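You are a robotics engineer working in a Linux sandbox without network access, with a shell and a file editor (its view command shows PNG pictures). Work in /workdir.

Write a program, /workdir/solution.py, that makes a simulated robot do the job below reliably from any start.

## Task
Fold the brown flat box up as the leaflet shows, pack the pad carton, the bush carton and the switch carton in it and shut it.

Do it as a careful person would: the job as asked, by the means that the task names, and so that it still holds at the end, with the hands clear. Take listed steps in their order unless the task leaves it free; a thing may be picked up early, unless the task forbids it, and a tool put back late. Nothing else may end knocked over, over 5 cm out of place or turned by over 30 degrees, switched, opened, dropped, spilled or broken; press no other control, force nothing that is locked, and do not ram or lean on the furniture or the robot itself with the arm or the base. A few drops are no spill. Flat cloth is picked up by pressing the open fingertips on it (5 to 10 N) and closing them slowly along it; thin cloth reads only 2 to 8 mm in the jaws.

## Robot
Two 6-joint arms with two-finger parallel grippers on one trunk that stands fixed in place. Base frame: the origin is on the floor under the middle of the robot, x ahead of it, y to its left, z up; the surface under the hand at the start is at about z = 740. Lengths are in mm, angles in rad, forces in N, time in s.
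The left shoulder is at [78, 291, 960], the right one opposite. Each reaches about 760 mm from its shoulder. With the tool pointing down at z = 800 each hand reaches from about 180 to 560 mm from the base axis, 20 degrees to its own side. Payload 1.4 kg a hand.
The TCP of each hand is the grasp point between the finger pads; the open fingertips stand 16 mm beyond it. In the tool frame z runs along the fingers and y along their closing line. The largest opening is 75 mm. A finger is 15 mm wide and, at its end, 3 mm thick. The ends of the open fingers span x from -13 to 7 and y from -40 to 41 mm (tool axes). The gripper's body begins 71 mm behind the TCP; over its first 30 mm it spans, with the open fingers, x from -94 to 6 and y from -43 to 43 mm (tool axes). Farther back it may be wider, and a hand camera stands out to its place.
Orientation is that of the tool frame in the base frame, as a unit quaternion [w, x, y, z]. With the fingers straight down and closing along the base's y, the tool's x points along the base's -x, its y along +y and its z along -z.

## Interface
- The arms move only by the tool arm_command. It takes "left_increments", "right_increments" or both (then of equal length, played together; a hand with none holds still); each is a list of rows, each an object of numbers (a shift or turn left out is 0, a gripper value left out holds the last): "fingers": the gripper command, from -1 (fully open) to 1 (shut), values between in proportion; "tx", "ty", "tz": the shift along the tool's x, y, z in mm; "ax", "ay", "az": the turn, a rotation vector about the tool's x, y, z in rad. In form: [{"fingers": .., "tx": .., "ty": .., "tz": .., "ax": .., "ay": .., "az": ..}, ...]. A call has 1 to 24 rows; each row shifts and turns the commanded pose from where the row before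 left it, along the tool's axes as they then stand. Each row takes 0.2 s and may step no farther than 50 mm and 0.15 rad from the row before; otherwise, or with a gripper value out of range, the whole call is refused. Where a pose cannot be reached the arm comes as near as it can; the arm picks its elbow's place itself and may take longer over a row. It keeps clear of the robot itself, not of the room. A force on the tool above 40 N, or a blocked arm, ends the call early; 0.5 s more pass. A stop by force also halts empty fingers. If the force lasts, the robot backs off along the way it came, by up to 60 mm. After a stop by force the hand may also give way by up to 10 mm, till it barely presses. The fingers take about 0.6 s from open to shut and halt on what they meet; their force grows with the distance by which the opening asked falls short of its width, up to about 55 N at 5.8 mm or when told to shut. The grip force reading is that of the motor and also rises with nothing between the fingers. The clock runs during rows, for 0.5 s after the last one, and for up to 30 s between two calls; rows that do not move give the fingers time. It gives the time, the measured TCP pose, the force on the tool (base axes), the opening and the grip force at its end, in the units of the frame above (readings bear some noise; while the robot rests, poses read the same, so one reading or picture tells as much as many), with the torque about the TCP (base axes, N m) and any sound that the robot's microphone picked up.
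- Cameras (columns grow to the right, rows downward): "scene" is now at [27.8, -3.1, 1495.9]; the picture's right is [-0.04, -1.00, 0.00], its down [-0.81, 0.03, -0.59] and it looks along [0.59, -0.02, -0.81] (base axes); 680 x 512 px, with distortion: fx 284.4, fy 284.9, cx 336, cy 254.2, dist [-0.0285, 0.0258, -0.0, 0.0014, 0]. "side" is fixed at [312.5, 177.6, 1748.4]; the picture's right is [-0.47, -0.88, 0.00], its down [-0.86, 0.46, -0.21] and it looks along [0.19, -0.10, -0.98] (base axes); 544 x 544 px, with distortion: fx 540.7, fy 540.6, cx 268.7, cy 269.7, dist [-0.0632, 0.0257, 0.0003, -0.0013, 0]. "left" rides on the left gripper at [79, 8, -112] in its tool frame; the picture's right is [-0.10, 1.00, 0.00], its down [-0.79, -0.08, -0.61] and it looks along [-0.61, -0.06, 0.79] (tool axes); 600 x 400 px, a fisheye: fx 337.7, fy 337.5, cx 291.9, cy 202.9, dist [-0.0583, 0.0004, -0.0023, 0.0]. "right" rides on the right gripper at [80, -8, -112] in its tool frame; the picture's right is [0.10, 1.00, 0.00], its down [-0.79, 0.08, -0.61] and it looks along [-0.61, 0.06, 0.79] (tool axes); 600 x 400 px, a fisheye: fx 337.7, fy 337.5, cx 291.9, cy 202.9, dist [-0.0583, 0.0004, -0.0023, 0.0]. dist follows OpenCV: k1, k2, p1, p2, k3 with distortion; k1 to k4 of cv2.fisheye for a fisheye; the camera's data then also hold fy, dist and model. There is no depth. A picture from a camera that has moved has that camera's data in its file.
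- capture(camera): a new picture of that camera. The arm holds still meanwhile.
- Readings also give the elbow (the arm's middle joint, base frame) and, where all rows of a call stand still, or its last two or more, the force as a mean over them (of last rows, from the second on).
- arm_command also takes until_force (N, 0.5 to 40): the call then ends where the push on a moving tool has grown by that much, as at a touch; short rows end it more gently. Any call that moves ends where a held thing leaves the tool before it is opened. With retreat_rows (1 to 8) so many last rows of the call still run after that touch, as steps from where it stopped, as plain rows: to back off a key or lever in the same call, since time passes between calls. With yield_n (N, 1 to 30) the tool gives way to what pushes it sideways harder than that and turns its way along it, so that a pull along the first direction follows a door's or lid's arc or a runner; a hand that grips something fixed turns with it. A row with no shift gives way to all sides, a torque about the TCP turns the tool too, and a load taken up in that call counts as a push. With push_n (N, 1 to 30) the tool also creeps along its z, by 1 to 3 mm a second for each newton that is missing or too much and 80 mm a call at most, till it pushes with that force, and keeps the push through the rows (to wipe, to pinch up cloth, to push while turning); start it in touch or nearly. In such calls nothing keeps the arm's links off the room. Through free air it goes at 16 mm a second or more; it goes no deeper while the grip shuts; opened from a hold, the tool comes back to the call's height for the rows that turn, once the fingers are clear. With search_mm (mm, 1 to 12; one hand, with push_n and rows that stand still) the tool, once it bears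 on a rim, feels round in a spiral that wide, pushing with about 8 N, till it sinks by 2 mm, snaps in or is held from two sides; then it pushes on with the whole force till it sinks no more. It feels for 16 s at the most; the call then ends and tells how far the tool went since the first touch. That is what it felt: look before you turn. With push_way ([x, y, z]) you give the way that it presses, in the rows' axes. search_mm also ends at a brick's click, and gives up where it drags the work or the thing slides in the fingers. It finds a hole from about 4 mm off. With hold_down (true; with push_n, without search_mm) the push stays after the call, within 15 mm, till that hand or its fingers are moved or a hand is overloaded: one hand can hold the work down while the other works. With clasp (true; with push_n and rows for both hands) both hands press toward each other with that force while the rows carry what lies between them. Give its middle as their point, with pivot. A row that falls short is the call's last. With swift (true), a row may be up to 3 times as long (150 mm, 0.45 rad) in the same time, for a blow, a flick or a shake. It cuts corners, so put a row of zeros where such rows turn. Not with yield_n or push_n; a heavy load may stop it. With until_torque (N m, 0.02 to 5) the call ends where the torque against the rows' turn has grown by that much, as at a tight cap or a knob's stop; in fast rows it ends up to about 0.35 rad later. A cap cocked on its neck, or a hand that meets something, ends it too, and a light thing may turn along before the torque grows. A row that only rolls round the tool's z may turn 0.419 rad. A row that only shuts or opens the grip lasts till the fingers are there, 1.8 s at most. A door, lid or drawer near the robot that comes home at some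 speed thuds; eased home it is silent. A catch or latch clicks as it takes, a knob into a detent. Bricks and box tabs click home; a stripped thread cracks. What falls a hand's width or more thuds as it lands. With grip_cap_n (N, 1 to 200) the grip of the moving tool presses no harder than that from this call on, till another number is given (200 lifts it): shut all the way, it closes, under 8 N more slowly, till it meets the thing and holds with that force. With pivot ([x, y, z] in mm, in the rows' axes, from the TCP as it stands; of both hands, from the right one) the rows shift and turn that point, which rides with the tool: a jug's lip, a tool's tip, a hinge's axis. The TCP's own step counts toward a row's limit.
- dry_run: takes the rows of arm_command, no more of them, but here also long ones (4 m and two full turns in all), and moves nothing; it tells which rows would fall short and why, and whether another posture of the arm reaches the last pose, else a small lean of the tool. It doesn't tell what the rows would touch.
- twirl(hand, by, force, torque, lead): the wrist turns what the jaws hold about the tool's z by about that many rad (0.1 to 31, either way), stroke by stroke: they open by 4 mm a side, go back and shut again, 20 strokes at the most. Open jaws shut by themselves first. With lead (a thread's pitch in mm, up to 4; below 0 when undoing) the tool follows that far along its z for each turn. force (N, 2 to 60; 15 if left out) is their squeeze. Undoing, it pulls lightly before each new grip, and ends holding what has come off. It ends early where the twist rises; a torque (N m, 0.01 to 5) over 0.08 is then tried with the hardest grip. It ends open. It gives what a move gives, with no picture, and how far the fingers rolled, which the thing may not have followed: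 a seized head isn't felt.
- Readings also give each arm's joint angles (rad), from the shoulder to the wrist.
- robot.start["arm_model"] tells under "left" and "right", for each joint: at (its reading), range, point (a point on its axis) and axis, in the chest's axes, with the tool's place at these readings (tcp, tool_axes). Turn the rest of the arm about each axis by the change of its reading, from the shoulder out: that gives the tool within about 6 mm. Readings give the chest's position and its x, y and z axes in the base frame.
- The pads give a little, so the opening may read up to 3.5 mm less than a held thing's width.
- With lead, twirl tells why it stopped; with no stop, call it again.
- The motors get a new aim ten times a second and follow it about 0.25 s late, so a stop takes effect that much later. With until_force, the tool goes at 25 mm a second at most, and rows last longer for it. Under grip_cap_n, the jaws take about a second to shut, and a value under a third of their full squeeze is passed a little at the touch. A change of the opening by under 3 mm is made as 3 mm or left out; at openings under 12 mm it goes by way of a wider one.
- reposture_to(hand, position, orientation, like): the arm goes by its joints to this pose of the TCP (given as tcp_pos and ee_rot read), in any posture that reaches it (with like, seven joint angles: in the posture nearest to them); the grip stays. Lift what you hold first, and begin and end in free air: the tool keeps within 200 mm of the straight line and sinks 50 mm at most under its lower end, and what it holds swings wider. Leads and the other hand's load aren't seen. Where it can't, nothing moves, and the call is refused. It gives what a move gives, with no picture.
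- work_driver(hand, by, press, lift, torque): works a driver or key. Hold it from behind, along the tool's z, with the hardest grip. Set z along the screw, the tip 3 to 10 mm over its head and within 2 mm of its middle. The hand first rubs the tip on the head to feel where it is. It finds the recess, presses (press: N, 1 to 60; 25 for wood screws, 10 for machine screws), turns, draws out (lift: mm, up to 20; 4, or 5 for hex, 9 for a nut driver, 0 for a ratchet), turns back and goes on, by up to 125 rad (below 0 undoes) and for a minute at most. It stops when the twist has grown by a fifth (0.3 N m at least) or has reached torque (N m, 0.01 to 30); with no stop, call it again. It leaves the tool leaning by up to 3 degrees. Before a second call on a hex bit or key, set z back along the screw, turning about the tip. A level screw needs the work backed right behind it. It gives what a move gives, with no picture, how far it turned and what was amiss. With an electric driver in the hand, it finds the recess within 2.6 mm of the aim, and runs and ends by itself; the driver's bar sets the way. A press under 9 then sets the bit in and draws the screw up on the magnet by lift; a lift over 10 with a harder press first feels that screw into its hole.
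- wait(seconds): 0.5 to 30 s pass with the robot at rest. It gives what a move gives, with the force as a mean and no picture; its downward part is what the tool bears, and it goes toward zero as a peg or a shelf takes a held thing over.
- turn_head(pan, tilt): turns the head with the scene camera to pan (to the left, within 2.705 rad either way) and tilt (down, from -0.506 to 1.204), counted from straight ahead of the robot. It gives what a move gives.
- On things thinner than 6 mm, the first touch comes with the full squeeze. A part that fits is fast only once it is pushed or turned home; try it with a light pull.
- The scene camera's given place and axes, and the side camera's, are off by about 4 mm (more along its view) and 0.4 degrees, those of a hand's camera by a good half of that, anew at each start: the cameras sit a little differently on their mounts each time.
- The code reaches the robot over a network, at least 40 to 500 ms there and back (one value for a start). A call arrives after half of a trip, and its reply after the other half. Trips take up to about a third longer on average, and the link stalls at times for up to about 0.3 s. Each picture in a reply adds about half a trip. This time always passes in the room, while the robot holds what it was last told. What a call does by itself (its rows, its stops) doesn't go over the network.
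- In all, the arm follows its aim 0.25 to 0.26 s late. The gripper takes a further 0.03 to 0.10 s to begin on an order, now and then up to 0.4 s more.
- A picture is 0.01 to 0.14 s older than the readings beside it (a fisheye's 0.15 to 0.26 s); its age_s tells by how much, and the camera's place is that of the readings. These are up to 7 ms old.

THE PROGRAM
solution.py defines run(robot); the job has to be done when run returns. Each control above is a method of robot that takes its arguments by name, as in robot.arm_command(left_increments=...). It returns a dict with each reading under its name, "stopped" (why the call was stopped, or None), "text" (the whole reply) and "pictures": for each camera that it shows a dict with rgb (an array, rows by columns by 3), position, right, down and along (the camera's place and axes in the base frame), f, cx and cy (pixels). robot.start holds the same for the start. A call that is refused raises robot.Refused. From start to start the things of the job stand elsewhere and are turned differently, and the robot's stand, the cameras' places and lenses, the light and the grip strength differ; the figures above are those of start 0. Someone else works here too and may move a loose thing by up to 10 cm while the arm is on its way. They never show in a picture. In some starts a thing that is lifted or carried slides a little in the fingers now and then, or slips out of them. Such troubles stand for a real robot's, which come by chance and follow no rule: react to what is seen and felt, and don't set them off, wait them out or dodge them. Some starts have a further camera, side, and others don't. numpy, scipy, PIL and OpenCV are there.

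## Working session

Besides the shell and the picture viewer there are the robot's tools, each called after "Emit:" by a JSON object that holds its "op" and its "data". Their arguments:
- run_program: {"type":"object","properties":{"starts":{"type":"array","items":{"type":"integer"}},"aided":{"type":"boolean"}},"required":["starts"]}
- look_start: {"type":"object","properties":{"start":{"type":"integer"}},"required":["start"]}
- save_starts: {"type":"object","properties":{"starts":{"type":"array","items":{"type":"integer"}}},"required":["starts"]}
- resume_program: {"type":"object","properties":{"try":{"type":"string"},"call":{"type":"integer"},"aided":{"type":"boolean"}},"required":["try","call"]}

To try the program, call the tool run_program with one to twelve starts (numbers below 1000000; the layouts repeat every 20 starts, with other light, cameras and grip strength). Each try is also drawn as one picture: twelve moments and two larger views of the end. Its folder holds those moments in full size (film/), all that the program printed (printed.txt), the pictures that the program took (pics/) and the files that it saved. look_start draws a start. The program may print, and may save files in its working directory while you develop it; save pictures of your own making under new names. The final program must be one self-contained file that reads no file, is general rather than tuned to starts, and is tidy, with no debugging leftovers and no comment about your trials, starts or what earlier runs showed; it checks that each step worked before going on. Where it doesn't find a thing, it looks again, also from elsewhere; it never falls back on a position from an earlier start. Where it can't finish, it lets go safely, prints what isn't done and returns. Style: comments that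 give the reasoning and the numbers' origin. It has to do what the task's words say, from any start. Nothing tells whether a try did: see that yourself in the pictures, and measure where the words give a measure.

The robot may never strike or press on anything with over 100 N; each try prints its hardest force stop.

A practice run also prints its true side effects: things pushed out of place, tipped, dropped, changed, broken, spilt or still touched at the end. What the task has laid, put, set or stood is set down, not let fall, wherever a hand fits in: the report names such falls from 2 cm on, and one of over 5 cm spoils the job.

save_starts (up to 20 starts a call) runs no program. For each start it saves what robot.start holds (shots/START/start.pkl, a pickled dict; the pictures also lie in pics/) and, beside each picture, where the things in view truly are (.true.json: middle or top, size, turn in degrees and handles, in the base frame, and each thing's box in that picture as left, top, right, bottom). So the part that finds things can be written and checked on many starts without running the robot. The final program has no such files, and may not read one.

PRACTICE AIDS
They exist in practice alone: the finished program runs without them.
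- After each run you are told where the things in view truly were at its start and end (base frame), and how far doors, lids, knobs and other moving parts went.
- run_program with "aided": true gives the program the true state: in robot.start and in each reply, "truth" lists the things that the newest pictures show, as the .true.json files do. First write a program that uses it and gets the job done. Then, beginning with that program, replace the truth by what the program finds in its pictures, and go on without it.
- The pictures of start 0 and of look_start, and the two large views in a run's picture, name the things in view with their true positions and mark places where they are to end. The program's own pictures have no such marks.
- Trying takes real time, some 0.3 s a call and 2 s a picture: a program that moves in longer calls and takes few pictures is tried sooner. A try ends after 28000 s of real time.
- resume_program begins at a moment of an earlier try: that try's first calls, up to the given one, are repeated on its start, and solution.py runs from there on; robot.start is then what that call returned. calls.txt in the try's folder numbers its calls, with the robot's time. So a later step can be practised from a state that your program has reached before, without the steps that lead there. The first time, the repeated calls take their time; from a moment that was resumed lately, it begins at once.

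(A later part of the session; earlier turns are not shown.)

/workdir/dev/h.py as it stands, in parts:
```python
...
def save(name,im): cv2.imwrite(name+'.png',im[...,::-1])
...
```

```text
start 1077: the program ran to its end; ended at 1055 s after 541 calls; force stops 0; side effects: none; picture: runs/152_start1077/film.png
truly, at the start (base frame, mm): brown flat box middle [281.0, 56.0, 741.0], turned -171.0 degrees; pad carton middle [383.0, 301.0, 748.0], turned -157.0 degrees; brown flat box inside top [281.0, 54.0, 743.0], turned -171.0 degrees; bush carton middle [359.0, -429.0, 750.0], turned -148.0 degrees; switch carton middle [453.0, -268.0, 751.0], turned 19.0 degrees; brown flat box lid flap middle [326.0, -217.0, 741.0], turned to 0.0 degrees (shut 90.0, open 0.0); brown flat box lid middle [312.0, -131.0, 741.0], turned to -0.0 degrees (shut 90.0, open 0.0); brown flat box front wall middle [265.0, 152.0, 741.0], turned to -0.0 degrees (shut 90.0, open 0.0); brown flat box left side middle [406.0, 77.0, 741.0], turned to 0.0 degrees (shut 90.0, open 0.0); brown flat box left front ear middle [390.0, 173.0, 741.0], turned to -0.0 degrees (shut 90.0, open 0.0); brown flat box wall top middle [260.0, 180.0, 741.0], turned to -0.0 degrees (shut 90.0, open 0.0); brown flat box left lid wing middle [427.0, -115.0, 741.0], turned to 0.0 degrees (shut 90.0, open 0.0); brown flat box inner wall middle [255.0, 208.0, 741.0], turned to -0.0 degrees (shut 90.0, open 0.0); brown flat box back wall middle [297.0, -40.0, 741.0], turned to -0.0 degrees (shut 90.0, open 0.0); brown flat box left back ear middle [422.0, -19.0, 741.0], turned to 0.0 degrees (shut 90.0, open 0.0); brown flat box right lid wing middle [198.0, -153.0, 741.0], turned to 0.0 degrees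 (shut 90.0, open 0.0)
truly, at the end (base frame, mm): brown flat box middle [371.0, 1.0, 741.0], turned -180.0 degrees; pad carton middle [371.0, -2.0, 751.0], turned 90.0 degrees; brown flat box inside top [371.0, 0.0, 743.0], turned -180.0 degrees; bush carton middle [428.0, 3.0, 753.0], turned -89.0 degrees; switch carton middle [313.0, 2.0, 754.0], turned 91.0 degrees; brown flat box wall top middle [371.0, 70.0, 793.0], turned to 82.4 degrees (shut 90.0, open 0.0); brown flat box right back ear middle [298.0, -67.0, 767.0], turned to 90.4 degrees (shut 90.0, open 0.0); brown flat box back wall middle [371.0, -71.0, 767.0], turned to 87.7 degrees (shut 90.0, open 0.0); brown flat box front wall middle [371.0, 73.0, 767.0], turned to 89.5 degrees (shut 90.0, open 0.0); brown flat box inner wall middle [371.0, 66.0, 768.0], turned to 96.7 degrees (shut 90.0, open 0.0); brown flat box lid flap middle [371.0, 62.0, 768.0], turned to 86.2 degrees (shut 90.0, open 0.0); brown flat box left back ear middle [443.0, -66.0, 766.0], turned to 91.0 degrees (shut 90.0, open 0.0); brown flat box left front ear middle [442.0, 70.0, 766.0], turned to 89.6 degrees (shut 90.0, open 0.0)
truly, parts that move: brown flat box lid flap turns from 90 (shut) to 0 (open) degrees: 0 at the start, -19.8 to 122.9 on the way, 86.2 at the end; brown flat box lid turns from 90 (shut) to 0 (open) degrees: -0 at the start, -2.2 to 93.5 on the way, 93.5 at the end; brown flat box front wall turns from 90 (shut) to 0 (open) degrees: -0 at the start, -10 to 90.8 on the way, 89.5 at the end; brown flat box left side turns from 90 (shut) to 0 (open) degrees: 0 at the start, 0 to 160.2 on the way, 91.4 at the end; brown flat box left front ear turns from 90 (shut) to 0 (open) degrees: -0 at the start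, -76.4 to 156.6 on the way, 89.6 at the end; brown flat box wall top turns from 90 (shut) to 0 (open) degrees: -0 at the start, -0.2 to 98.6 on the way, 82.4 at the end; brown flat box left lid wing turns from 90 (shut) to 0 (open) degrees: 0 at the start, -1.5 to 156.4 on the way, 92.3 at the end; brown flat box inner wall turns from 90 (shut) to 0 (open) degrees: -0 at the start, -0 to 110.4 on the way, 96.7 at the end
make room: the switch carton slipped out of the fingers
The box is folded, packed and shut.

start 1080: the program ran to its end; ended at 1284 s after 580 calls; force stops 0; side effects: none; picture: runs/152_start1080/film.png
truly, at the start (base frame, mm): brown flat box middle [474.0, 96.0, 741.0], turned 164.0 degrees; pad carton middle [552.0, 339.0, 748.0], turned -108.0 degrees; brown flat box inside top [473.0, 95.0, 743.0], turned 164.0 degrees; bush carton middle [488.0, -307.0, 750.0], turned 61.0 degrees; switch carton middle [596.0, -232.0, 751.0], turned -68.0 degrees; brown flat box right side middle [351.0, 131.0, 741.0], turned to 0.0 degrees (shut 90.0, open 0.0); brown flat box right back ear middle [325.0, 38.0, 741.0], turned to 0.0 degrees (shut 90.0, open 0.0); brown flat box right front ear middle [378.0, 225.0, 741.0], turned to -0.0 degrees (shut 90.0, open 0.0); brown flat box right lid wing middle [309.0, -57.0, 741.0], turned to 0.0 degrees (shut 90.0, open 0.0); brown flat box back wall middle [447.0, 3.0, 741.0], turned to -0.0 degrees (shut 90.0, open 0.0); brown flat box front wall middle [500.0, 190.0, 741.0], turned to -0.0 degrees (shut 90.0, open 0.0); brown flat box wall top middle [508.0, 218.0, 741.0], turned to -0.0 degrees (shut 90.0, open 0.0); brown flat box lid middle [422.0, -86.0, 741.0], turned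 to -0.0 degrees (shut 90.0, open 0.0); brown flat box inner wall middle [516.0, 245.0, 741.0], turned to -0.0 degrees (shut 90.0, open 0.0); brown flat box left side middle [596.0, 61.0, 741.0], turned to 0.0 degrees (shut 90.0, open 0.0); brown flat box lid flap middle [398.0, -170.0, 741.0], turned to 0.0 degrees (shut 90.0, open 0.0)
truly, at the end (base frame, mm): brown flat box middle [398.0, 3.0, 741.0], turned -180.0 degrees; brown flat box inside top [398.0, 1.0, 743.0], turned -180.0 degrees; bush carton middle [454.0, 3.0, 753.0], turned -90.0 degrees; switch carton middle [337.0, 2.0, 754.0], turned 90.0 degrees; brown flat box wall top middle [398.0, 71.0, 793.0], turned to 85.2 degrees (shut 90.0, open 0.0); brown flat box right front ear middle [325.0, 71.0, 767.0], turned to 89.6 degrees (shut 90.0, open 0.0); brown flat box right back ear middle [325.0, -66.0, 767.0], turned to 90.1 degrees (shut 90.0, open 0.0); brown flat box front wall middle [398.0, 74.0, 767.0], turned to 89.5 degrees (shut 90.0, open 0.0); brown flat box back wall middle [398.0, -70.0, 767.0], turned to 87.7 degrees (shut 90.0, open 0.0); brown flat box inner wall middle [398.0, 67.0, 768.0], turned to 94.0 degrees (shut 90.0, open 0.0); brown flat box lid flap middle [398.0, 63.0, 768.0], turned to 85.8 degrees (shut 90.0, open 0.0); brown flat box left front ear middle [469.0, 71.0, 766.0], turned to 89.6 degrees (shut 90.0, open 0.0); brown flat box left back ear middle [470.0, -66.0, 766.0], turned to 90.0 degrees (shut 90.0, open 0.0)
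truly, parts that move: brown flat box right side turns from 90 (shut) to 0 (open) degrees: 0 at the start, 0 to 147.9 on the way, 89.6 at the end; brown flat box right back ear turns from 90 (shut) to 0 (open) degrees: 0 at the start, -32.5 to 165.2 on the way, 90.1 at the end; brown flat box right front ear turns from 90 (shut) to 0 (open) degrees: -0 at the start, -32.6 to 166.4 on the way, 89.6 at the end; brown flat box right lid wing turns from 90 (shut) to 0 (open) degrees: 0 at the start, 0 to 159.1 on the way, 93.3 at the end; brown flat box back wall turns from 90 (shut) to 0 (open) degrees: -0 at the start, -6.7 to 90.5 on the way, 87.7 at the end; brown flat box front wall turns from 90 (shut) to 0 (open) degrees: -0 at the start, -1.7 to 91 on the way, 89.5 at the end; brown flat box wall top turns from 90 (shut) to 0 (open) degrees: -0 at the start, -0.3 to 98.5 on the way, 85.2 at the end; brown flat box lid turns from 90 (shut) to 0 (open) degrees: -0 at the start, -2.1 to 93.9 on the way, 93.9 at the end
pack the bush carton: the right hand shut on nothing
pack the bush carton: the bush carton does not lie in the box
The box is folded, packed and shut.

start 1081: the program ran to its end; ended at 1063 s after 548 calls; force stops 0; side effects: none; picture: runs/152_start1081/film.png
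truly, at the start (base frame, mm): brown flat box middle [453.0, 179.0, 741.0], turned 145.0 degrees; pad carton middle [451.0, 482.0, 748.0], turned 143.0 degrees; brown flat box inside top [452.0, 178.0, 743.0], turned 145.0 degrees; bush carton middle [496.0, -337.0, 750.0], turned -166.0 degrees; switch carton middle [561.0, -79.0, 751.0], turned -78.0 degrees; brown flat box right back ear middle [294.0, 172.0, 741.0], turned to 0.0 degrees (shut 90.0, open 0.0); brown flat box right lid wing middle [248.0, 87.0, 741.0], turned to 0.0 degrees (shut 90.0, open 0.0); brown flat box right side middle [349.0, 252.0, 741.0], turned to 0.0 degrees (shut 90.0, open 0.0); brown flat box back wall middle [398.0, 99.0, 741.0], turned to -0.0 degrees (shut 90.0, open 0.0); brown flat box lid middle [346.0, 24.0, 741.0], turned to 0.0 degrees (shut 90.0, open 0.0); brown flat box right front ear middle [404.0, 332.0, 741.0], turned to -0.0 degrees (shut 90.0, open 0.0); brown flat box lid flap middle [296.0, -48.0, 741.0], turned to 0.0 degrees (shut 90.0, open 0.0); brown flat box front wall middle [509.0, 259.0, 741.0], turned to -0.0 degrees (shut 90.0, open 0.0); brown flat box wall top middle [525.0, 283.0, 741.0], turned to -0.0 degrees (shut 90.0, open 0.0); brown flat box left back ear middle [503.0, 27.0, 741.0], turned to 0.0 degrees (shut 90.0, open 0.0); brown flat box left lid wing middle [439.0, -45.0, 741.0], turned to 0.0 degrees (shut 90.0, open 0.0)
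truly, at the end (base frame, mm): brown flat box middle [367.0, 3.0, 741.0], turned -180.0 degrees; pad carton middle [365.0, 4.0, 751.0], turned 90.0 degrees; brown flat box inside top [367.0, 1.0, 743.0], turned -180.0 degrees; bush carton middle [425.0, 2.0, 753.0], turned -90.0 degrees; switch carton middle [308.0, 0.0, 754.0], turned 90.0 degrees; brown flat box wall top middle [367.0, 72.0, 793.0], turned to 82.4 degrees (shut 90.0, open 0.0); brown flat box front wall middle [367.0, 75.0, 767.0], turned to 89.5 degrees (shut 90.0, open 0.0); brown flat box right back ear middle [294.0, -65.0, 767.0], turned to 90.7 degrees (shut 90.0, open 0.0); brown flat box inner wall middle [367.0, 68.0, 768.0], turned to 96.8 degrees (shut 90.0, open 0.0); brown flat box back wall middle [368.0, -69.0, 767.0], turned to 87.7 degrees (shut 90.0, open 0.0); brown flat box lid flap middle [367.0, 63.0, 769.0], turned to 86.5 degrees (shut 90.0, open 0.0); brown flat box left front ear middle [439.0, 72.0, 766.0], turned to 89.6 degrees (shut 90.0, open 0.0); brown flat box left back ear middle [440.0, -65.0, 766.0], turned to 90.1 degrees (shut 90.0, open 0.0)
truly, parts that move: brown flat box right back ear turns from 90 (shut) to 0 (open) degrees: 0 at the start, -36.5 to 165.1 on the way, 90.7 at the end; brown flat box right lid wing turns from 90 (shut) to 0 (open) degrees: 0 at the start, 0 to 156.5 on the way, 91.8 at the end; brown flat box right side turns from 90 (shut) to 0 (open) degrees: 0 at the start, 0 to 148.8 on the way, 89.7 at the end; brown flat box back wall turns from 90 (shut) to 0 (open) degrees: -0 at the start, -10.5 to 90.5 on the way, 87.7 at the end; brown flat box lid turns from 90 (shut) to 0 (open) degrees: 0 at the start, -1.7 to 93.2 on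 the way, 93.2 at the end; brown flat box right front ear turns from 90 (shut) to 0 (open) degrees: -0 at the start, -36.6 to 165.7 on the way, 89.6 at the end; brown flat box lid flap turns from 90 (shut) to 0 (open) degrees: 0 at the start, -19.8 to 123.1 on the way, 86.5 at the end; brown flat box front wall turns from 90 (shut) to 0 (open) degrees: -0 at the start, -5.8 to 90.7 on the way, 89.5 at the end
The box is folded, packed and shut.

start 1082: the program ran to its end; ended at 1055 s after 544 calls; force stops 0; side effects: none; picture: runs/152_start1082/film.png
truly, at the start (base frame, mm): brown flat box middle [313.0, 218.0, 741.0], turned 166.0 degrees; pad carton middle [426.0, 457.0, 748.0], turned -38.0 degrees; brown flat box inside top [313.0, 217.0, 743.0], turned 166.0 degrees; bush carton middle [225.0, -283.0, 750.0], turned -134.0 degrees; switch carton middle [516.0, 20.0, 751.0], turned 22.0 degrees; brown flat box front wall middle [336.0, 313.0, 741.0], turned to -0.0 degrees (shut 90.0, open 0.0); brown flat box wall top middle [343.0, 341.0, 741.0], turned to -0.0 degrees (shut 90.0, open 0.0); brown flat box right front ear middle [213.0, 343.0, 741.0], turned to -0.0 degrees (shut 90.0, open 0.0); brown flat box inner wall middle [350.0, 368.0, 741.0], turned to -0.0 degrees (shut 90.0, open 0.0); brown flat box right side middle [190.0, 248.0, 741.0], turned to 0.0 degrees (shut 90.0, open 0.0); brown flat box left front ear middle [460.0, 283.0, 741.0], turned to -0.0 degrees (shut 90.0, open 0.0); brown flat box back wall middle [290.0, 124.0, 741.0], turned to -0.0 degrees (shut 90.0, open 0.0); brown flat box right back ear middle [167.0, 154.0, 741.0], turned to 0.0 degrees (shut 90.0, open 0.0); brown flat box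 left side middle [437.0, 188.0, 741.0], turned to 0.0 degrees (shut 90.0, open 0.0); brown flat box left back ear middle [414.0, 94.0, 741.0], turned to 0.0 degrees (shut 90.0, open 0.0); brown flat box lid middle [269.0, 34.0, 741.0], turned to 0.0 degrees (shut 90.0, open 0.0)
truly, at the end (base frame, mm): brown flat box middle [371.0, -3.0, 741.0], turned -179.0 degrees; brown flat box inside top [371.0, -5.0, 743.0], turned -179.0 degrees; bush carton middle [430.0, -2.0, 753.0], turned 91.0 degrees; switch carton middle [312.0, -12.0, 754.0], turned -89.0 degrees; brown flat box wall top middle [370.0, 65.0, 793.0], turned to 83.7 degrees (shut 90.0, open 0.0); brown flat box back wall middle [372.0, -76.0, 767.0], turned to 87.6 degrees (shut 90.0, open 0.0); brown flat box right front ear middle [298.0, 64.0, 766.0], turned to 89.6 degrees (shut 90.0, open 0.0); brown flat box front wall middle [370.0, 69.0, 767.0], turned to 89.5 degrees (shut 90.0, open 0.0); brown flat box inner wall middle [370.0, 62.0, 768.0], turned to 95.4 degrees (shut 90.0, open 0.0); brown flat box lid flap middle [370.0, 57.0, 768.0], turned to 86.2 degrees (shut 90.0, open 0.0); brown flat box left front ear middle [441.0, 66.0, 766.0], turned to 89.6 degrees (shut 90.0, open 0.0); brown flat box left back ear middle [444.0, -70.0, 766.0], turned to 89.6 degrees (shut 90.0, open 0.0)
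truly, parts that move: brown flat box front wall turns from 90 (shut) to 0 (open) degrees: -0 at the start, -6.4 to 90.8 on the way, 89.5 at the end; brown flat box wall top turns from 90 (shut) to 0 (open) degrees: -0 at the start, -0.3 to 98.8 on the way, 83.7 at the end; brown flat box right front ear turns from 90 (shut) to 0 (open) degrees: -0 at the start, -37.8 to 166.2 on the way, 89.6 at the end; brown flat box inner wall turns from 90 (shut) to 0 (open) degrees: -0 at the start, -0 to 111.3 on the way, 95.4 at the end; brown flat box right side turns from 90 (shut) to 0 (open) degrees: 0 at the start, 0 to 149.1 on the way, 91 at the end; brown flat box left front ear turns from 90 (shut) to 0 (open) degrees: -0 at the start, -75.5 to 159.7 on the way, 89.6 at the end; brown flat box back wall turns from 90 (shut) to 0 (open) degrees: -0 at the start, -10.8 to 90.5 on the way, 87.6 at the end; brown flat box right back ear turns from 90 (shut) to 0 (open) degrees: 0 at the start, -37.7 to 156.3 on the way, 89.8 at the end
The box is folded, packed and shut.

start 1083: the program ran to its end; ended at 1141 s after 544 calls; force stops 0; side effects: none; picture: runs/152_start1083/film.png
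truly, at the start (base frame, mm): brown flat box middle [372.0, -136.0, 741.0], turned 152.0 degrees; pad carton middle [528.0, 155.0, 748.0], turned -164.0 degrees; brown flat box inside top [371.0, -138.0, 743.0], turned 152.0 degrees; bush carton middle [579.0, -421.0, 750.0], turned -161.0 degrees; switch carton middle [492.0, -385.0, 751.0], turned 1.0 degrees; brown flat box right front ear middle [306.0, 10.0, 741.0], turned to -0.0 degrees (shut 90.0, open 0.0); brown flat box right side middle [260.0, -76.0, 741.0], turned to 0.0 degrees (shut 90.0, open 0.0); brown flat box front wall middle [418.0, -51.0, 741.0], turned to -0.0 degrees (shut 90.0, open 0.0); brown flat box wall top middle [431.0, -25.0, 741.0], turned to -0.0 degrees (shut 90.0, open 0.0); brown flat box inner wall middle [445.0, 0.0, 741.0], turned to -0.0 degrees (shut 90.0, open 0.0); brown flat box right back ear middle [214.0, -161.0, 741.0], turned to 0.0 degrees (shut 90.0, open 0.0); brown flat box lid flap middle [240.0, -380.0, 741.0], turned to 0.0 degrees (shut 90.0, open 0.0); brown flat box back wall middle [325.0, -222.0, 741.0], turned to -0.0 degrees (shut 90.0, open 0.0); brown flat box lid middle [282.0, -303.0, 741.0], turned to 0.0 degrees (shut 90.0, open 0.0); brown flat box right lid wing middle [178.0, -250.0, 741.0], turned to 0.0 degrees (shut 90.0, open 0.0); brown flat box left lid wing middle [382.0, -361.0, 741.0], turned to 0.0 degrees (shut 90.0, open 0.0)
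truly, at the end (base frame, mm): brown flat box middle [373.0, 11.0, 741.0], turned -179.0 degrees; pad carton middle [373.0, 9.0, 751.0], turned 91.0 degrees; brown flat box inside top [373.0, 9.0, 743.0], turned -179.0 degrees; bush carton middle [433.0, 8.0, 753.0], turned -89.0 degrees; switch carton middle [316.0, 8.0, 754.0], turned 91.0 degrees; brown flat box wall top middle [372.0, 80.0, 793.0], turned to 81.4 degrees (shut 90.0, open 0.0); brown flat box right front ear middle [300.0, 79.0, 766.0], turned to 89.6 degrees (shut 90.0, open 0.0); brown flat box front wall middle [372.0, 83.0, 767.0], turned to 89.5 degrees (shut 90.0, open 0.0); brown flat box inner wall middle [372.0, 76.0, 768.0], turned to 97.7 degrees (shut 90.0, open 0.0); brown flat box lid flap middle [372.0, 71.0, 768.0], turned to 86.3 degrees (shut 90.0, open 0.0); brown flat box right back ear middle [301.0, -56.0, 766.0], turned to 93.0 degrees (shut 90.0, open 0.0); brown flat box back wall middle [373.0, -61.0, 767.0], turned to 87.9 degrees (shut 90.0, open 0.0); brown flat box left front ear middle [444.0, 80.0, 767.0], turned to 89.6 degrees (shut 90.0, open 0.0); brown flat box left back ear middle [446.0, -56.0, 767.0], turned to 91.6 degrees (shut 90.0, open 0.0)
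truly, parts that move: brown flat box right front ear turns from 90 (shut) to 0 (open) degrees: -0 at the start, -42 to 166 on the way, 89.6 at the end; brown flat box right side turns from 90 (shut) to 0 (open) degrees: 0 at the start, 0 to 150.1 on the way, 91.1 at the end; brown flat box front wall turns from 90 (shut) to 0 (open) degrees: -0 at the start, -5.5 to 90.8 on the way, 89.5 at the end; brown flat box wall top turns from 90 (shut) to 0 (open) degrees: -0 at the start, -0.2 to 98.8 on the way, 81.4 at the end; brown flat box inner wall turns from 90 (shut) to 0 (open) degrees: -0 at the start, -0 to 118.5 on the way, 97.7 at the end; brown flat box right back ear turns from 90 (shut) to 0 (open) degrees: 0 at the start, -41.9 to 165.9 on the way, 93 at the end; brown flat box lid flap turns from 90 (shut) to 0 (open) degrees: 0 at the start, -20.2 to 124.1 on the way, 86.3 at the end; brown flat box back wall turns from 90 (shut) to 0 (open) degrees: -0 at the start, -8.2 to 90.5 on the way, 87.9 at the end
The box is folded, packed and shut.

start 1086: the program ran to its end; ended at 1076 s after 567 calls; force stops 0; side effects: none; picture: runs/152_start1086/film.png
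truly, at the start (base frame, mm): brown flat box middle [304.0, -101.0, 741.0], turned 169.0 degrees; pad carton middle [391.0, 236.0, 748.0], turned -143.0 degrees; brown flat box inside top [304.0, -103.0, 743.0], turned 169.0 degrees; bush carton middle [342.0, -546.0, 750.0], turned 17.0 degrees; switch carton middle [470.0, -445.0, 751.0], turned 177.0 degrees; brown flat box lid flap middle [250.0, -373.0, 741.0], turned to 0.0 degrees (shut 90.0, open 0.0); brown flat box front wall middle [323.0, -6.0, 741.0], turned to -0.0 degrees (shut 90.0, open 0.0); brown flat box wall top middle [329.0, 23.0, 741.0], turned to -0.0 degrees (shut 90.0, open 0.0); brown flat box lid middle [267.0, -287.0, 741.0], turned to -0.0 degrees (shut 90.0, open 0.0); brown flat box inner wall middle [334.0, 50.0, 741.0], turned to -0.0 degrees (shut 90.0, open 0.0); brown flat box right front ear middle [198.0, 19.0, 741.0], turned to -0.0 degrees (shut 90.0, open 0.0); brown flat box left lid wing middle [380.0, -313.0, 741.0], turned to 0.0 degrees (shut 90.0, open 0.0); brown flat box right side middle [179.0, -76.0, 741.0], turned to 0.0 degrees (shut 90.0, open 0.0); brown flat box right lid wing middle [152.0, -267.0, 741.0], turned to 0.0 degrees (shut 90.0, open 0.0); brown flat box back wall middle [285.0, -197.0, 741.0], turned to -0.0 degrees (shut 90.0, open 0.0); brown flat box left front ear middle [448.0, -30.0, 741.0], turned to -0.0 degrees (shut 90.0, open 0.0)
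truly, at the end (base frame, mm): brown flat box middle [371.0, 2.0, 741.0], turned 179.0 degrees; pad carton middle [373.0, 0.0, 751.0], turned 87.0 degrees; brown flat box inside top [371.0, 0.0, 743.0], turned 179.0 degrees; bush carton middle [431.0, -4.0, 753.0], turned -91.0 degrees; switch carton middle [316.0, 1.0, 754.0], turned -91.0 degrees; brown flat box wall top middle [372.0, 70.0, 793.0], turned to 82.9 degrees (shut 90.0, open 0.0); brown flat box right front ear middle [300.0, 72.0, 766.0], turned to 89.6 degrees (shut 90.0, open 0.0); brown flat box front wall middle [372.0, 74.0, 767.0], turned to 89.5 degrees (shut 90.0, open 0.0); brown flat box right back ear middle [297.0, -65.0, 766.0], turned to 89.9 degrees (shut 90.0, open 0.0); brown flat box back wall middle [369.0, -71.0, 767.0], turned to 87.7 degrees (shut 90.0, open 0.0); brown flat box inner wall middle [372.0, 67.0, 768.0], turned to 96.2 degrees (shut 90.0, open 0.0); brown flat box lid flap middle [372.0, 62.0, 767.0], turned to 85.5 degrees (shut 90.0, open 0.0); brown flat box left back ear middle [442.0, -68.0, 767.0], turned to 89.5 degrees (shut 90.0, open 0.0); brown flat box left front ear middle [444.0, 69.0, 767.0], turned to 89.6 degrees (shut 90.0, open 0.0)
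truly, parts that move: brown flat box lid flap turns from 90 (shut) to 0 (open) degrees: 0 at the start, -20 to 124.8 on the way, 85.5 at the end; brown flat box front wall turns from 90 (shut) to 0 (open) degrees: -0 at the start, -8.4 to 90.7 on the way, 89.5 at the end; brown flat box wall top turns from 90 (shut) to 0 (open) degrees: -0 at the start, -0.2 to 98.4 on the way, 82.9 at the end; brown flat box lid turns from 90 (shut) to 0 (open) degrees: -0 at the start, -1.7 to 94.2 on the way, 94.2 at the end; brown flat box inner wall turns from 90 (shut) to 0 (open) degrees: -0 at the start, -0 to 109.9 on the way, 96.2 at the end; brown flat box right front ear turns from 90 (shut) to 0 (open) degrees: -0 at the start, -26.5 to 163.8 on the way, 89.6 at the end; brown flat box left lid wing turns from 90 (shut) to 0 (open) degrees: 0 at the start, -2.9 to 157.6 on the way, 92.1 at the end; brown flat box right side turns from 90 (shut) to 0 (open) degrees: 0 at the start, 0 to 145.7 on the way, 91.2 at the end
pack the switch carton: the right hand shut on nothing
pack the switch carton: the switch carton does not lie in the box
The box is folded, packed and shut.

start 1087: the program ran to its end; ended at 1108 s after 550 calls; force stops 0; side effects: none; picture: runs/152_start1087/film.png
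truly, at the start (base frame, mm): brown flat box middle [361.0, 99.0, 741.0], turned 149.0 degrees; pad carton middle [445.0, 377.0, 748.0], turned -62.0 degrees; brown flat box inside top [360.0, 98.0, 743.0], turned 149.0 degrees; bush carton middle [536.0, -180.0, 750.0], turned 156.0 degrees; switch carton middle [427.0, -210.0, 751.0], turned -123.0 degrees; brown flat box front wall middle [411.0, 182.0, 741.0], turned to -0.0 degrees (shut 90.0, open 0.0); brown flat box wall top middle [426.0, 207.0, 741.0], turned to -0.0 degrees (shut 90.0, open 0.0); brown flat box right front ear middle [303.0, 249.0, 741.0], turned to -0.0 degrees (shut 90.0, open 0.0); brown flat box inner wall middle [441.0, 231.0, 741.0], turned to -0.0 degrees (shut 90.0, open 0.0); brown flat box right side middle [252.0, 165.0, 741.0], turned to 0.0 degrees (shut 90.0, open 0.0); brown flat box back wall middle [310.0, 16.0, 741.0], turned to -0.0 degrees (shut 90.0, open 0.0); brown flat box left front ear middle [520.0, 116.0, 741.0], turned to -0.0 degrees (shut 90.0, open 0.0); brown flat box left side middle [469.0, 33.0, 741.0], turned to 0.0 degrees (shut 90.0, open 0.0); brown flat box right back ear middle [202.0, 83.0, 741.0], turned to 0.0 degrees (shut 90.0, open 0.0); brown flat box left back ear middle [419.0, -49.0, 741.0], turned to 0.0 degrees (shut 90.0, open 0.0); brown flat box lid middle [262.0, -62.0, 741.0], turned to -0.0 degrees (shut 90.0, open 0.0)
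truly, at the end (base frame, mm): brown flat box middle [368.0, -2.0, 741.0], turned 180.0 degrees; pad carton middle [364.0, -5.0, 751.0], turned -91.0 degrees; brown flat box inside top [368.0, -4.0, 743.0], turned 180.0 degrees; bush carton middle [419.0, -5.0, 753.0], turned -90.0 degrees; switch carton middle [309.0, -5.0, 754.0], turned 90.0 degrees; brown flat box wall top middle [369.0, 67.0, 793.0], turned to 84.2 degrees (shut 90.0, open 0.0); brown flat box right back ear middle [295.0, -68.0, 767.0], turned to 92.4 degrees (shut 90.0, open 0.0); brown flat box right front ear middle [297.0, 67.0, 767.0], turned to 89.6 degrees (shut 90.0, open 0.0); brown flat box back wall middle [368.0, -74.0, 767.0], turned to 87.9 degrees (shut 90.0, open 0.0); brown flat box front wall middle [369.0, 70.0, 767.0], turned to 89.5 degrees (shut 90.0, open 0.0); brown flat box inner wall middle [369.0, 63.0, 768.0], turned to 95.0 degrees (shut 90.0, open 0.0); brown flat box lid flap middle [369.0, 58.0, 767.0], turned to 85.7 degrees (shut 90.0, open 0.0); brown flat box left front ear middle [440.0, 66.0, 766.0], turned to 89.6 degrees (shut 90.0, open 0.0); brown flat box left back ear middle [440.0, -70.0, 766.0], turned to 90.2 degrees (shut 90.0, open 0.0)
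truly, parts that move: brown flat box front wall turns from 90 (shut) to 0 (open) degrees: -0 at the start, -1.3 to 90.7 on the way, 89.5 at the end; brown flat box wall top turns from 90 (shut) to 0 (open) degrees: -0 at the start, -0.2 to 98.9 on the way, 84.2 at the end; brown flat box right front ear turns from 90 (shut) to 0 (open) degrees: -0 at the start, -29.1 to 166.3 on the way, 89.6 at the end; brown flat box inner wall turns from 90 (shut) to 0 (open) degrees: -0 at the start, -0 to 110.2 on the way, 95 at the end; brown flat box right side turns from 90 (shut) to 0 (open) degrees: 0 at the start, 0 to 147.1 on the way, 90.7 at the end; brown flat box back wall turns from 90 (shut) to 0 (open) degrees: -0 at the start, -5.7 to 90.5 on the way, 87.9 at the end; brown flat box left front ear turns from 90 (shut) to 0 (open) degrees: -0 at the start, -68.8 to 156.5 on the way, 89.6 at the end; brown flat box left side turns from 90 (shut) to 0 (open) degrees: 0 at the start, 0 to 158.1 on the way, 91.3 at the end
The box is folded, packed and shut.

start 1092: the program ran to its end; ended at 1354 s after 597 calls; force stops 3, the hardest at 40 N; side effects: none; picture: runs/152_start1092/film.png
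truly, at the start (base frame, mm): brown flat box middle [466.0, -64.0, 741.0], turned 13.0 degrees; pad carton middle [497.0, 339.0, 748.0], turned -63.0 degrees; brown flat box inside top [466.0, -62.0, 743.0], turned 13.0 degrees; bush carton middle [436.0, -369.0, 750.0], turned 81.0 degrees; switch carton middle [304.0, -413.0, 751.0], turned -15.0 degrees; brown flat box left lid wing middle [310.0, 98.0, 741.0], turned to 0.0 degrees (shut 90.0, open 0.0); brown flat box left front ear middle [364.0, -187.0, 741.0], turned to -0.0 degrees (shut 90.0, open 0.0); brown flat box left back ear middle [321.0, 2.0, 741.0], turned to 0.0 degrees (shut 90.0, open 0.0); brown flat box left side middle [342.0, -92.0, 741.0], turned to 0.0 degrees (shut 90.0, open 0.0); brown flat box wall top middle [494.0, -187.0, 741.0], turned to -0.0 degrees (shut 90.0, open 0.0); brown flat box inner wall middle [500.0, -215.0, 741.0], turned to -0.0 degrees (shut 90.0, open 0.0); brown flat box front wall middle [488.0, -159.0, 741.0], turned to -0.0 degrees (shut 90.0, open 0.0); brown flat box lid middle [424.0, 120.0, 741.0], turned to 0.0 degrees (shut 90.0, open 0.0); brown flat box back wall middle [444.0, 31.0, 741.0], turned to -0.0 degrees (shut 90.0, open 0.0); brown flat box lid flap middle [404.0, 206.0, 741.0], turned to 0.0 degrees (shut 90.0, open 0.0); brown flat box right front ear middle [612.0, -131.0, 741.0], turned to -0.0 degrees (shut 90.0, open 0.0)
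truly, at the end (base frame, mm): brown flat box middle [367.0, -11.0, 741.0], turned 0.0 degrees; pad carton middle [368.0, -8.0, 751.0], turned -91.0 degrees; brown flat box inside top [367.0, -9.0, 743.0], turned 0.0 degrees; bush carton middle [428.0, -10.0, 753.0], turned -90.0 degrees; switch carton middle [310.0, -8.0, 754.0], turned 90.0 degrees; brown flat box wall top middle [366.0, -79.0, 793.0], turned to 85.0 degrees (shut 90.0, open 0.0); brown flat box left front ear middle [295.0, -79.0, 766.0], turned to 89.6 degrees (shut 90.0, open 0.0); brown flat box front wall middle [366.0, -83.0, 767.0], turned to 89.5 degrees (shut 90.0, open 0.0); brown flat box inner wall middle [366.0, -75.0, 768.0], turned to 94.1 degrees (shut 90.0, open 0.0); brown flat box lid flap middle [366.0, -71.0, 765.0], turned to 84.6 degrees (shut 90.0, open 0.0); brown flat box left back ear middle [295.0, 58.0, 766.0], turned to 90.1 degrees (shut 90.0, open 0.0); brown flat box back wall middle [367.0, 62.0, 767.0], turned to 87.7 degrees (shut 90.0, open 0.0); brown flat box right front ear middle [438.0, -80.0, 766.0], turned to 89.6 degrees (shut 90.0, open 0.0); brown flat box right back ear middle [440.0, 57.0, 766.0], turned to 89.5 degrees (shut 90.0, open 0.0)
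truly, parts that move: brown flat box left lid wing turns from 90 (shut) to 0 (open) degrees: 0 at the start, -0.1 to 153.2 on the way, 90.5 at the end; brown flat box left front ear turns from 90 (shut) to 0 (open) degrees: -0 at the start, -73 to 166 on the way, 89.6 at the end; brown flat box left back ear turns from 90 (shut) to 0 (open) degrees: 0 at the start, -72.9 to 164.4 on the way, 90.1 at the end; brown flat box left side turns from 90 (shut) to 0 (open) degrees: 0 at the start, 0 to 159.2 on the way, 91.4 at the end; brown flat box wall top turns from 90 (shut) to 0 (open) degrees: -0 at the start, -0.3 to 98.6 on the way, 85 at the end; brown flat box inner wall turns from 90 (shut) to 0 (open) degrees: -0 at the start, -0 to 110.1 on the way, 94.1 at the end; brown flat box front wall turns from 90 (shut) to 0 (open) degrees: -0 at the start, -4 to 90.8 on the way, 89.5 at the end; brown flat box lid turns from 90 (shut) to 0 (open) degrees: 0 at the start, -2.1 to 95.1 on the way, 95.1 at the end
fold up the near side: stopped in row 2 (right hand): the force on the tool passed its limit at 40 N (the readings are from after the stop); the commanded pose is now the measured one
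fold up the near side: ('side', -1) stands at -1 degrees
The box is folded, packed and shut.

start 1098: the program ran to its end; ended at 1231 s after 531 calls; force stops 0; side effects: none; picture: runs/152_start1098/film.png
truly, at the start (base frame, mm): brown flat box middle [399.0, -122.0, 741.0], turned -163.0 degrees; pad carton middle [372.0, 364.0, 748.0], turned 118.0 degrees; brown flat box inside top [399.0, -123.0, 743.0], turned -163.0 degrees; bush carton middle [519.0, -498.0, 750.0], turned -134.0 degrees; switch carton middle [660.0, -454.0, 751.0], turned 147.0 degrees; brown flat box inner wall middle [354.0, 26.0, 741.0], turned to -0.0 degrees (shut 90.0, open 0.0); brown flat box wall top middle [362.0, -1.0, 741.0], turned to -0.0 degrees (shut 90.0, open 0.0); brown flat box right front ear middle [249.0, -66.0, 741.0], turned to -0.0 degrees (shut 90.0, open 0.0); brown flat box front wall middle [370.0, -29.0, 741.0], turned to -0.0 degrees (shut 90.0, open 0.0); brown flat box right side middle [277.0, -159.0, 741.0], turned to 0.0 degrees (shut 90.0, open 0.0); brown flat box left front ear middle [492.0, 9.0, 741.0], turned to -0.0 degrees (shut 90.0, open 0.0); brown flat box left side middle [520.0, -85.0, 741.0], turned to 0.0 degrees (shut 90.0, open 0.0); brown flat box right lid wing middle [344.0, -340.0, 741.0], turned to 0.0 degrees (shut 90.0, open 0.0); brown flat box right back ear middle [306.0, -251.0, 741.0], turned to 0.0 degrees (shut 90.0, open 0.0); brown flat box back wall middle [427.0, -215.0, 741.0], turned to -0.0 degrees (shut 90.0, open 0.0); brown flat box lid flap middle [480.0, -386.0, 741.0], turned to 0.0 degrees (shut 90.0, open 0.0)
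truly, at the end (base frame, mm): brown flat box middle [376.0, 4.0, 741.0], turned -180.0 degrees; brown flat box inside top [376.0, 2.0, 743.0], turned -180.0 degrees; bush carton middle [431.0, 8.0, 753.0], turned -90.0 degrees; switch carton middle [315.0, 10.0, 754.0], turned -90.0 degrees; brown flat box wall top middle [376.0, 72.0, 793.0], turned to 81.3 degrees (shut 90.0, open 0.0); brown flat box right front ear middle [304.0, 72.0, 767.0], turned to 89.6 degrees (shut 90.0, open 0.0); brown flat box front wall middle [376.0, 76.0, 767.0], turned to 89.5 degrees (shut 90.0, open 0.0); brown flat box inner wall middle [376.0, 68.0, 768.0], turned to 97.8 degrees (shut 90.0, open 0.0); brown flat box right back ear middle [303.0, -64.0, 767.0], turned to 90.4 degrees (shut 90.0, open 0.0); brown flat box lid flap middle [376.0, 64.0, 770.0], turned to 86.7 degrees (shut 90.0, open 0.0); brown flat box back wall middle [376.0, -69.0, 767.0], turned to 87.6 degrees (shut 90.0, open 0.0); brown flat box left front ear middle [448.0, 72.0, 767.0], turned to 89.6 degrees (shut 90.0, open 0.0); brown flat box left back ear middle [449.0, -64.0, 767.0], turned to 90.4 degrees (shut 90.0, open 0.0)
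truly, parts that move: brown flat box inner wall turns from 90 (shut) to 0 (open) degrees: -0 at the start, -0 to 111 on the way, 97.8 at the end; brown flat box wall top turns from 90 (shut) to 0 (open) degrees: -0 at the start, -0.2 to 98 on the way, 81.3 at the end; brown flat box right front ear turns from 90 (shut) to 0 (open) degrees: -0 at the start, -31 to 165.6 on the way, 89.6 at the end; brown flat box front wall turns from 90 (shut) to 0 (open) degrees: -0 at the start, -6.6 to 90.7 on the way, 89.5 at the end; brown flat box right side turns from 90 (shut) to 0 (open) degrees: 0 at the start, 0 to 147.5 on the way, 89.7 at the end; brown flat box left front ear turns from 90 (shut) to 0 (open) degrees: -0 at the start, -22.4 to 153.7 on the way, 89.6 at the end; brown flat box left side turns from 90 (shut) to 0 (open) degrees: 0 at the start, 0 to 144.2 on the way, 89.6 at the end; brown flat box right lid wing turns from 90 (shut) to 0 (open) degrees: 0 at the start, 0 to 157.6 on the way, 92.7 at the end
The box is folded, packed and shut.
```

```bash
cd /workdir && cmp solution.py /tmp/solution_152.py && python3 - <<'EOF'
import glob, os
from PIL import Image, ImageDraw
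runs=sorted(glob.glob('runs/152_start*'))
W=Image.new('RGB',(6*300,4*230))
for i,d in enumerate(runs):
    sc=sorted(glob.glob(d+'/pics/*_scene.png'),key=lambda p:int(os.path.basename(p).split('_')[0]))
    for j,p in enumerate((sc[-2],sc[-1])):
        im=Image.open(p).convert('RGB').crop((250,235,430,373)).resize((300,230),Image.LANCZOS)
        ImageDraw.Draw(im).text((4,4),d[-4:]+' '+os.path.basename(p),fill=(255,0,0))
        W.paste(im,((i%3)*600+j*300,(i//3)*230))
W.save('/tmp/final152.png')
EOF
```

```text
(no output)
```

View /tmp/final152.png

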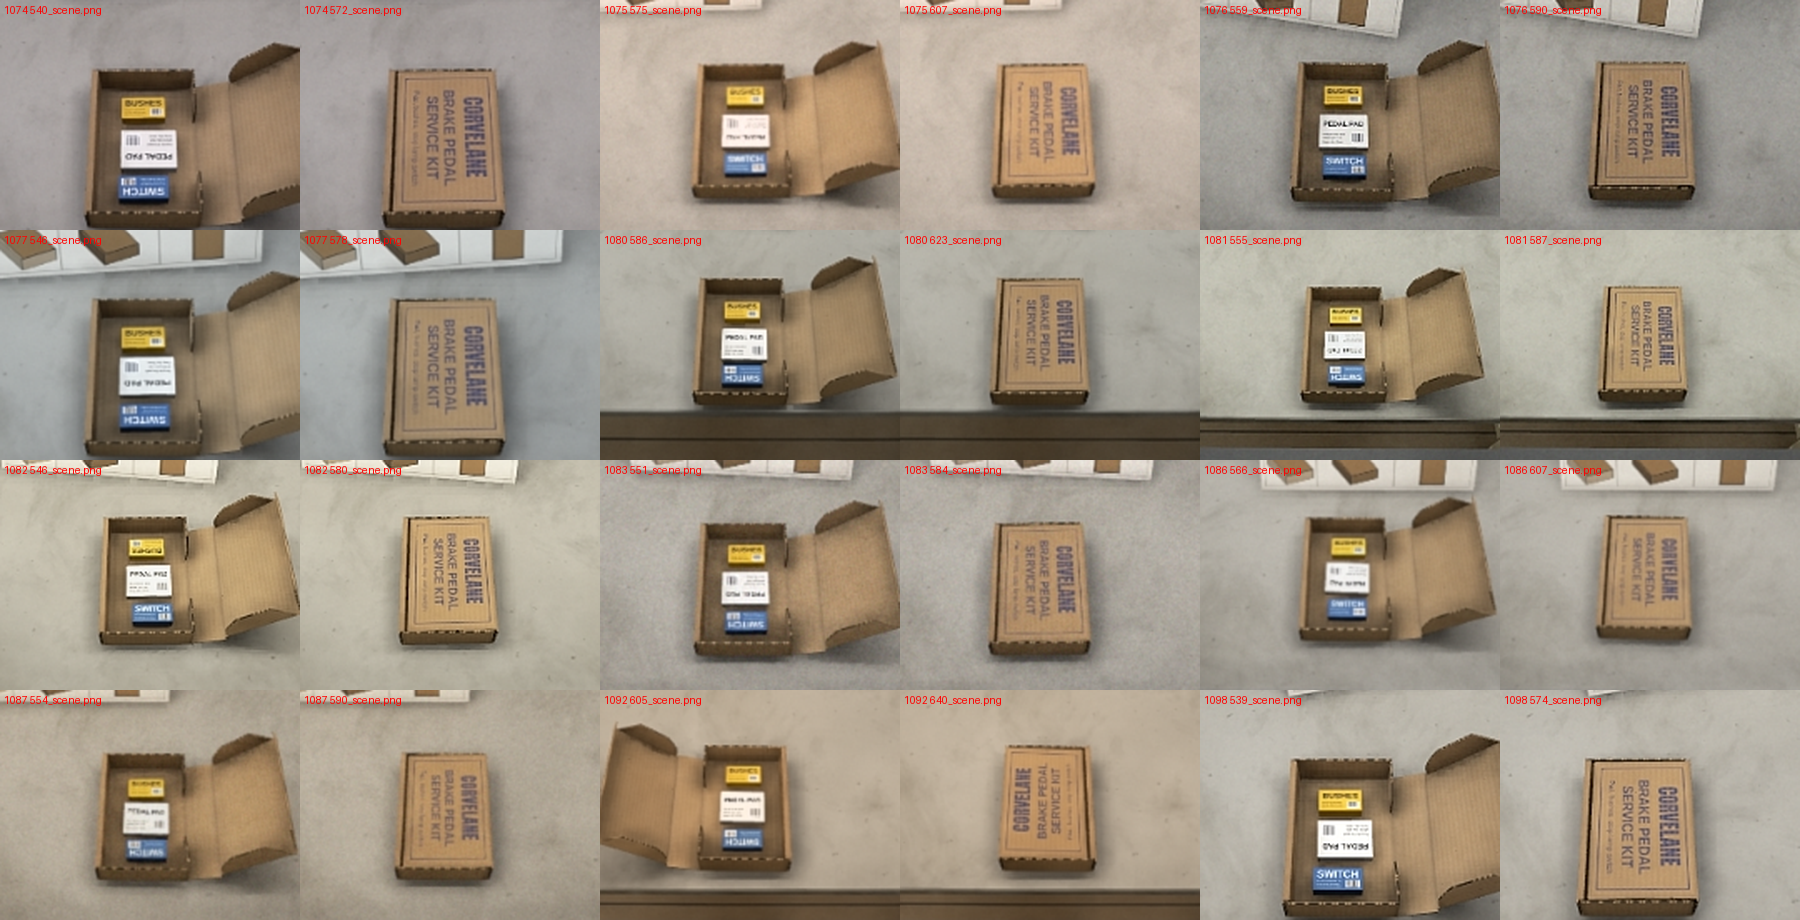

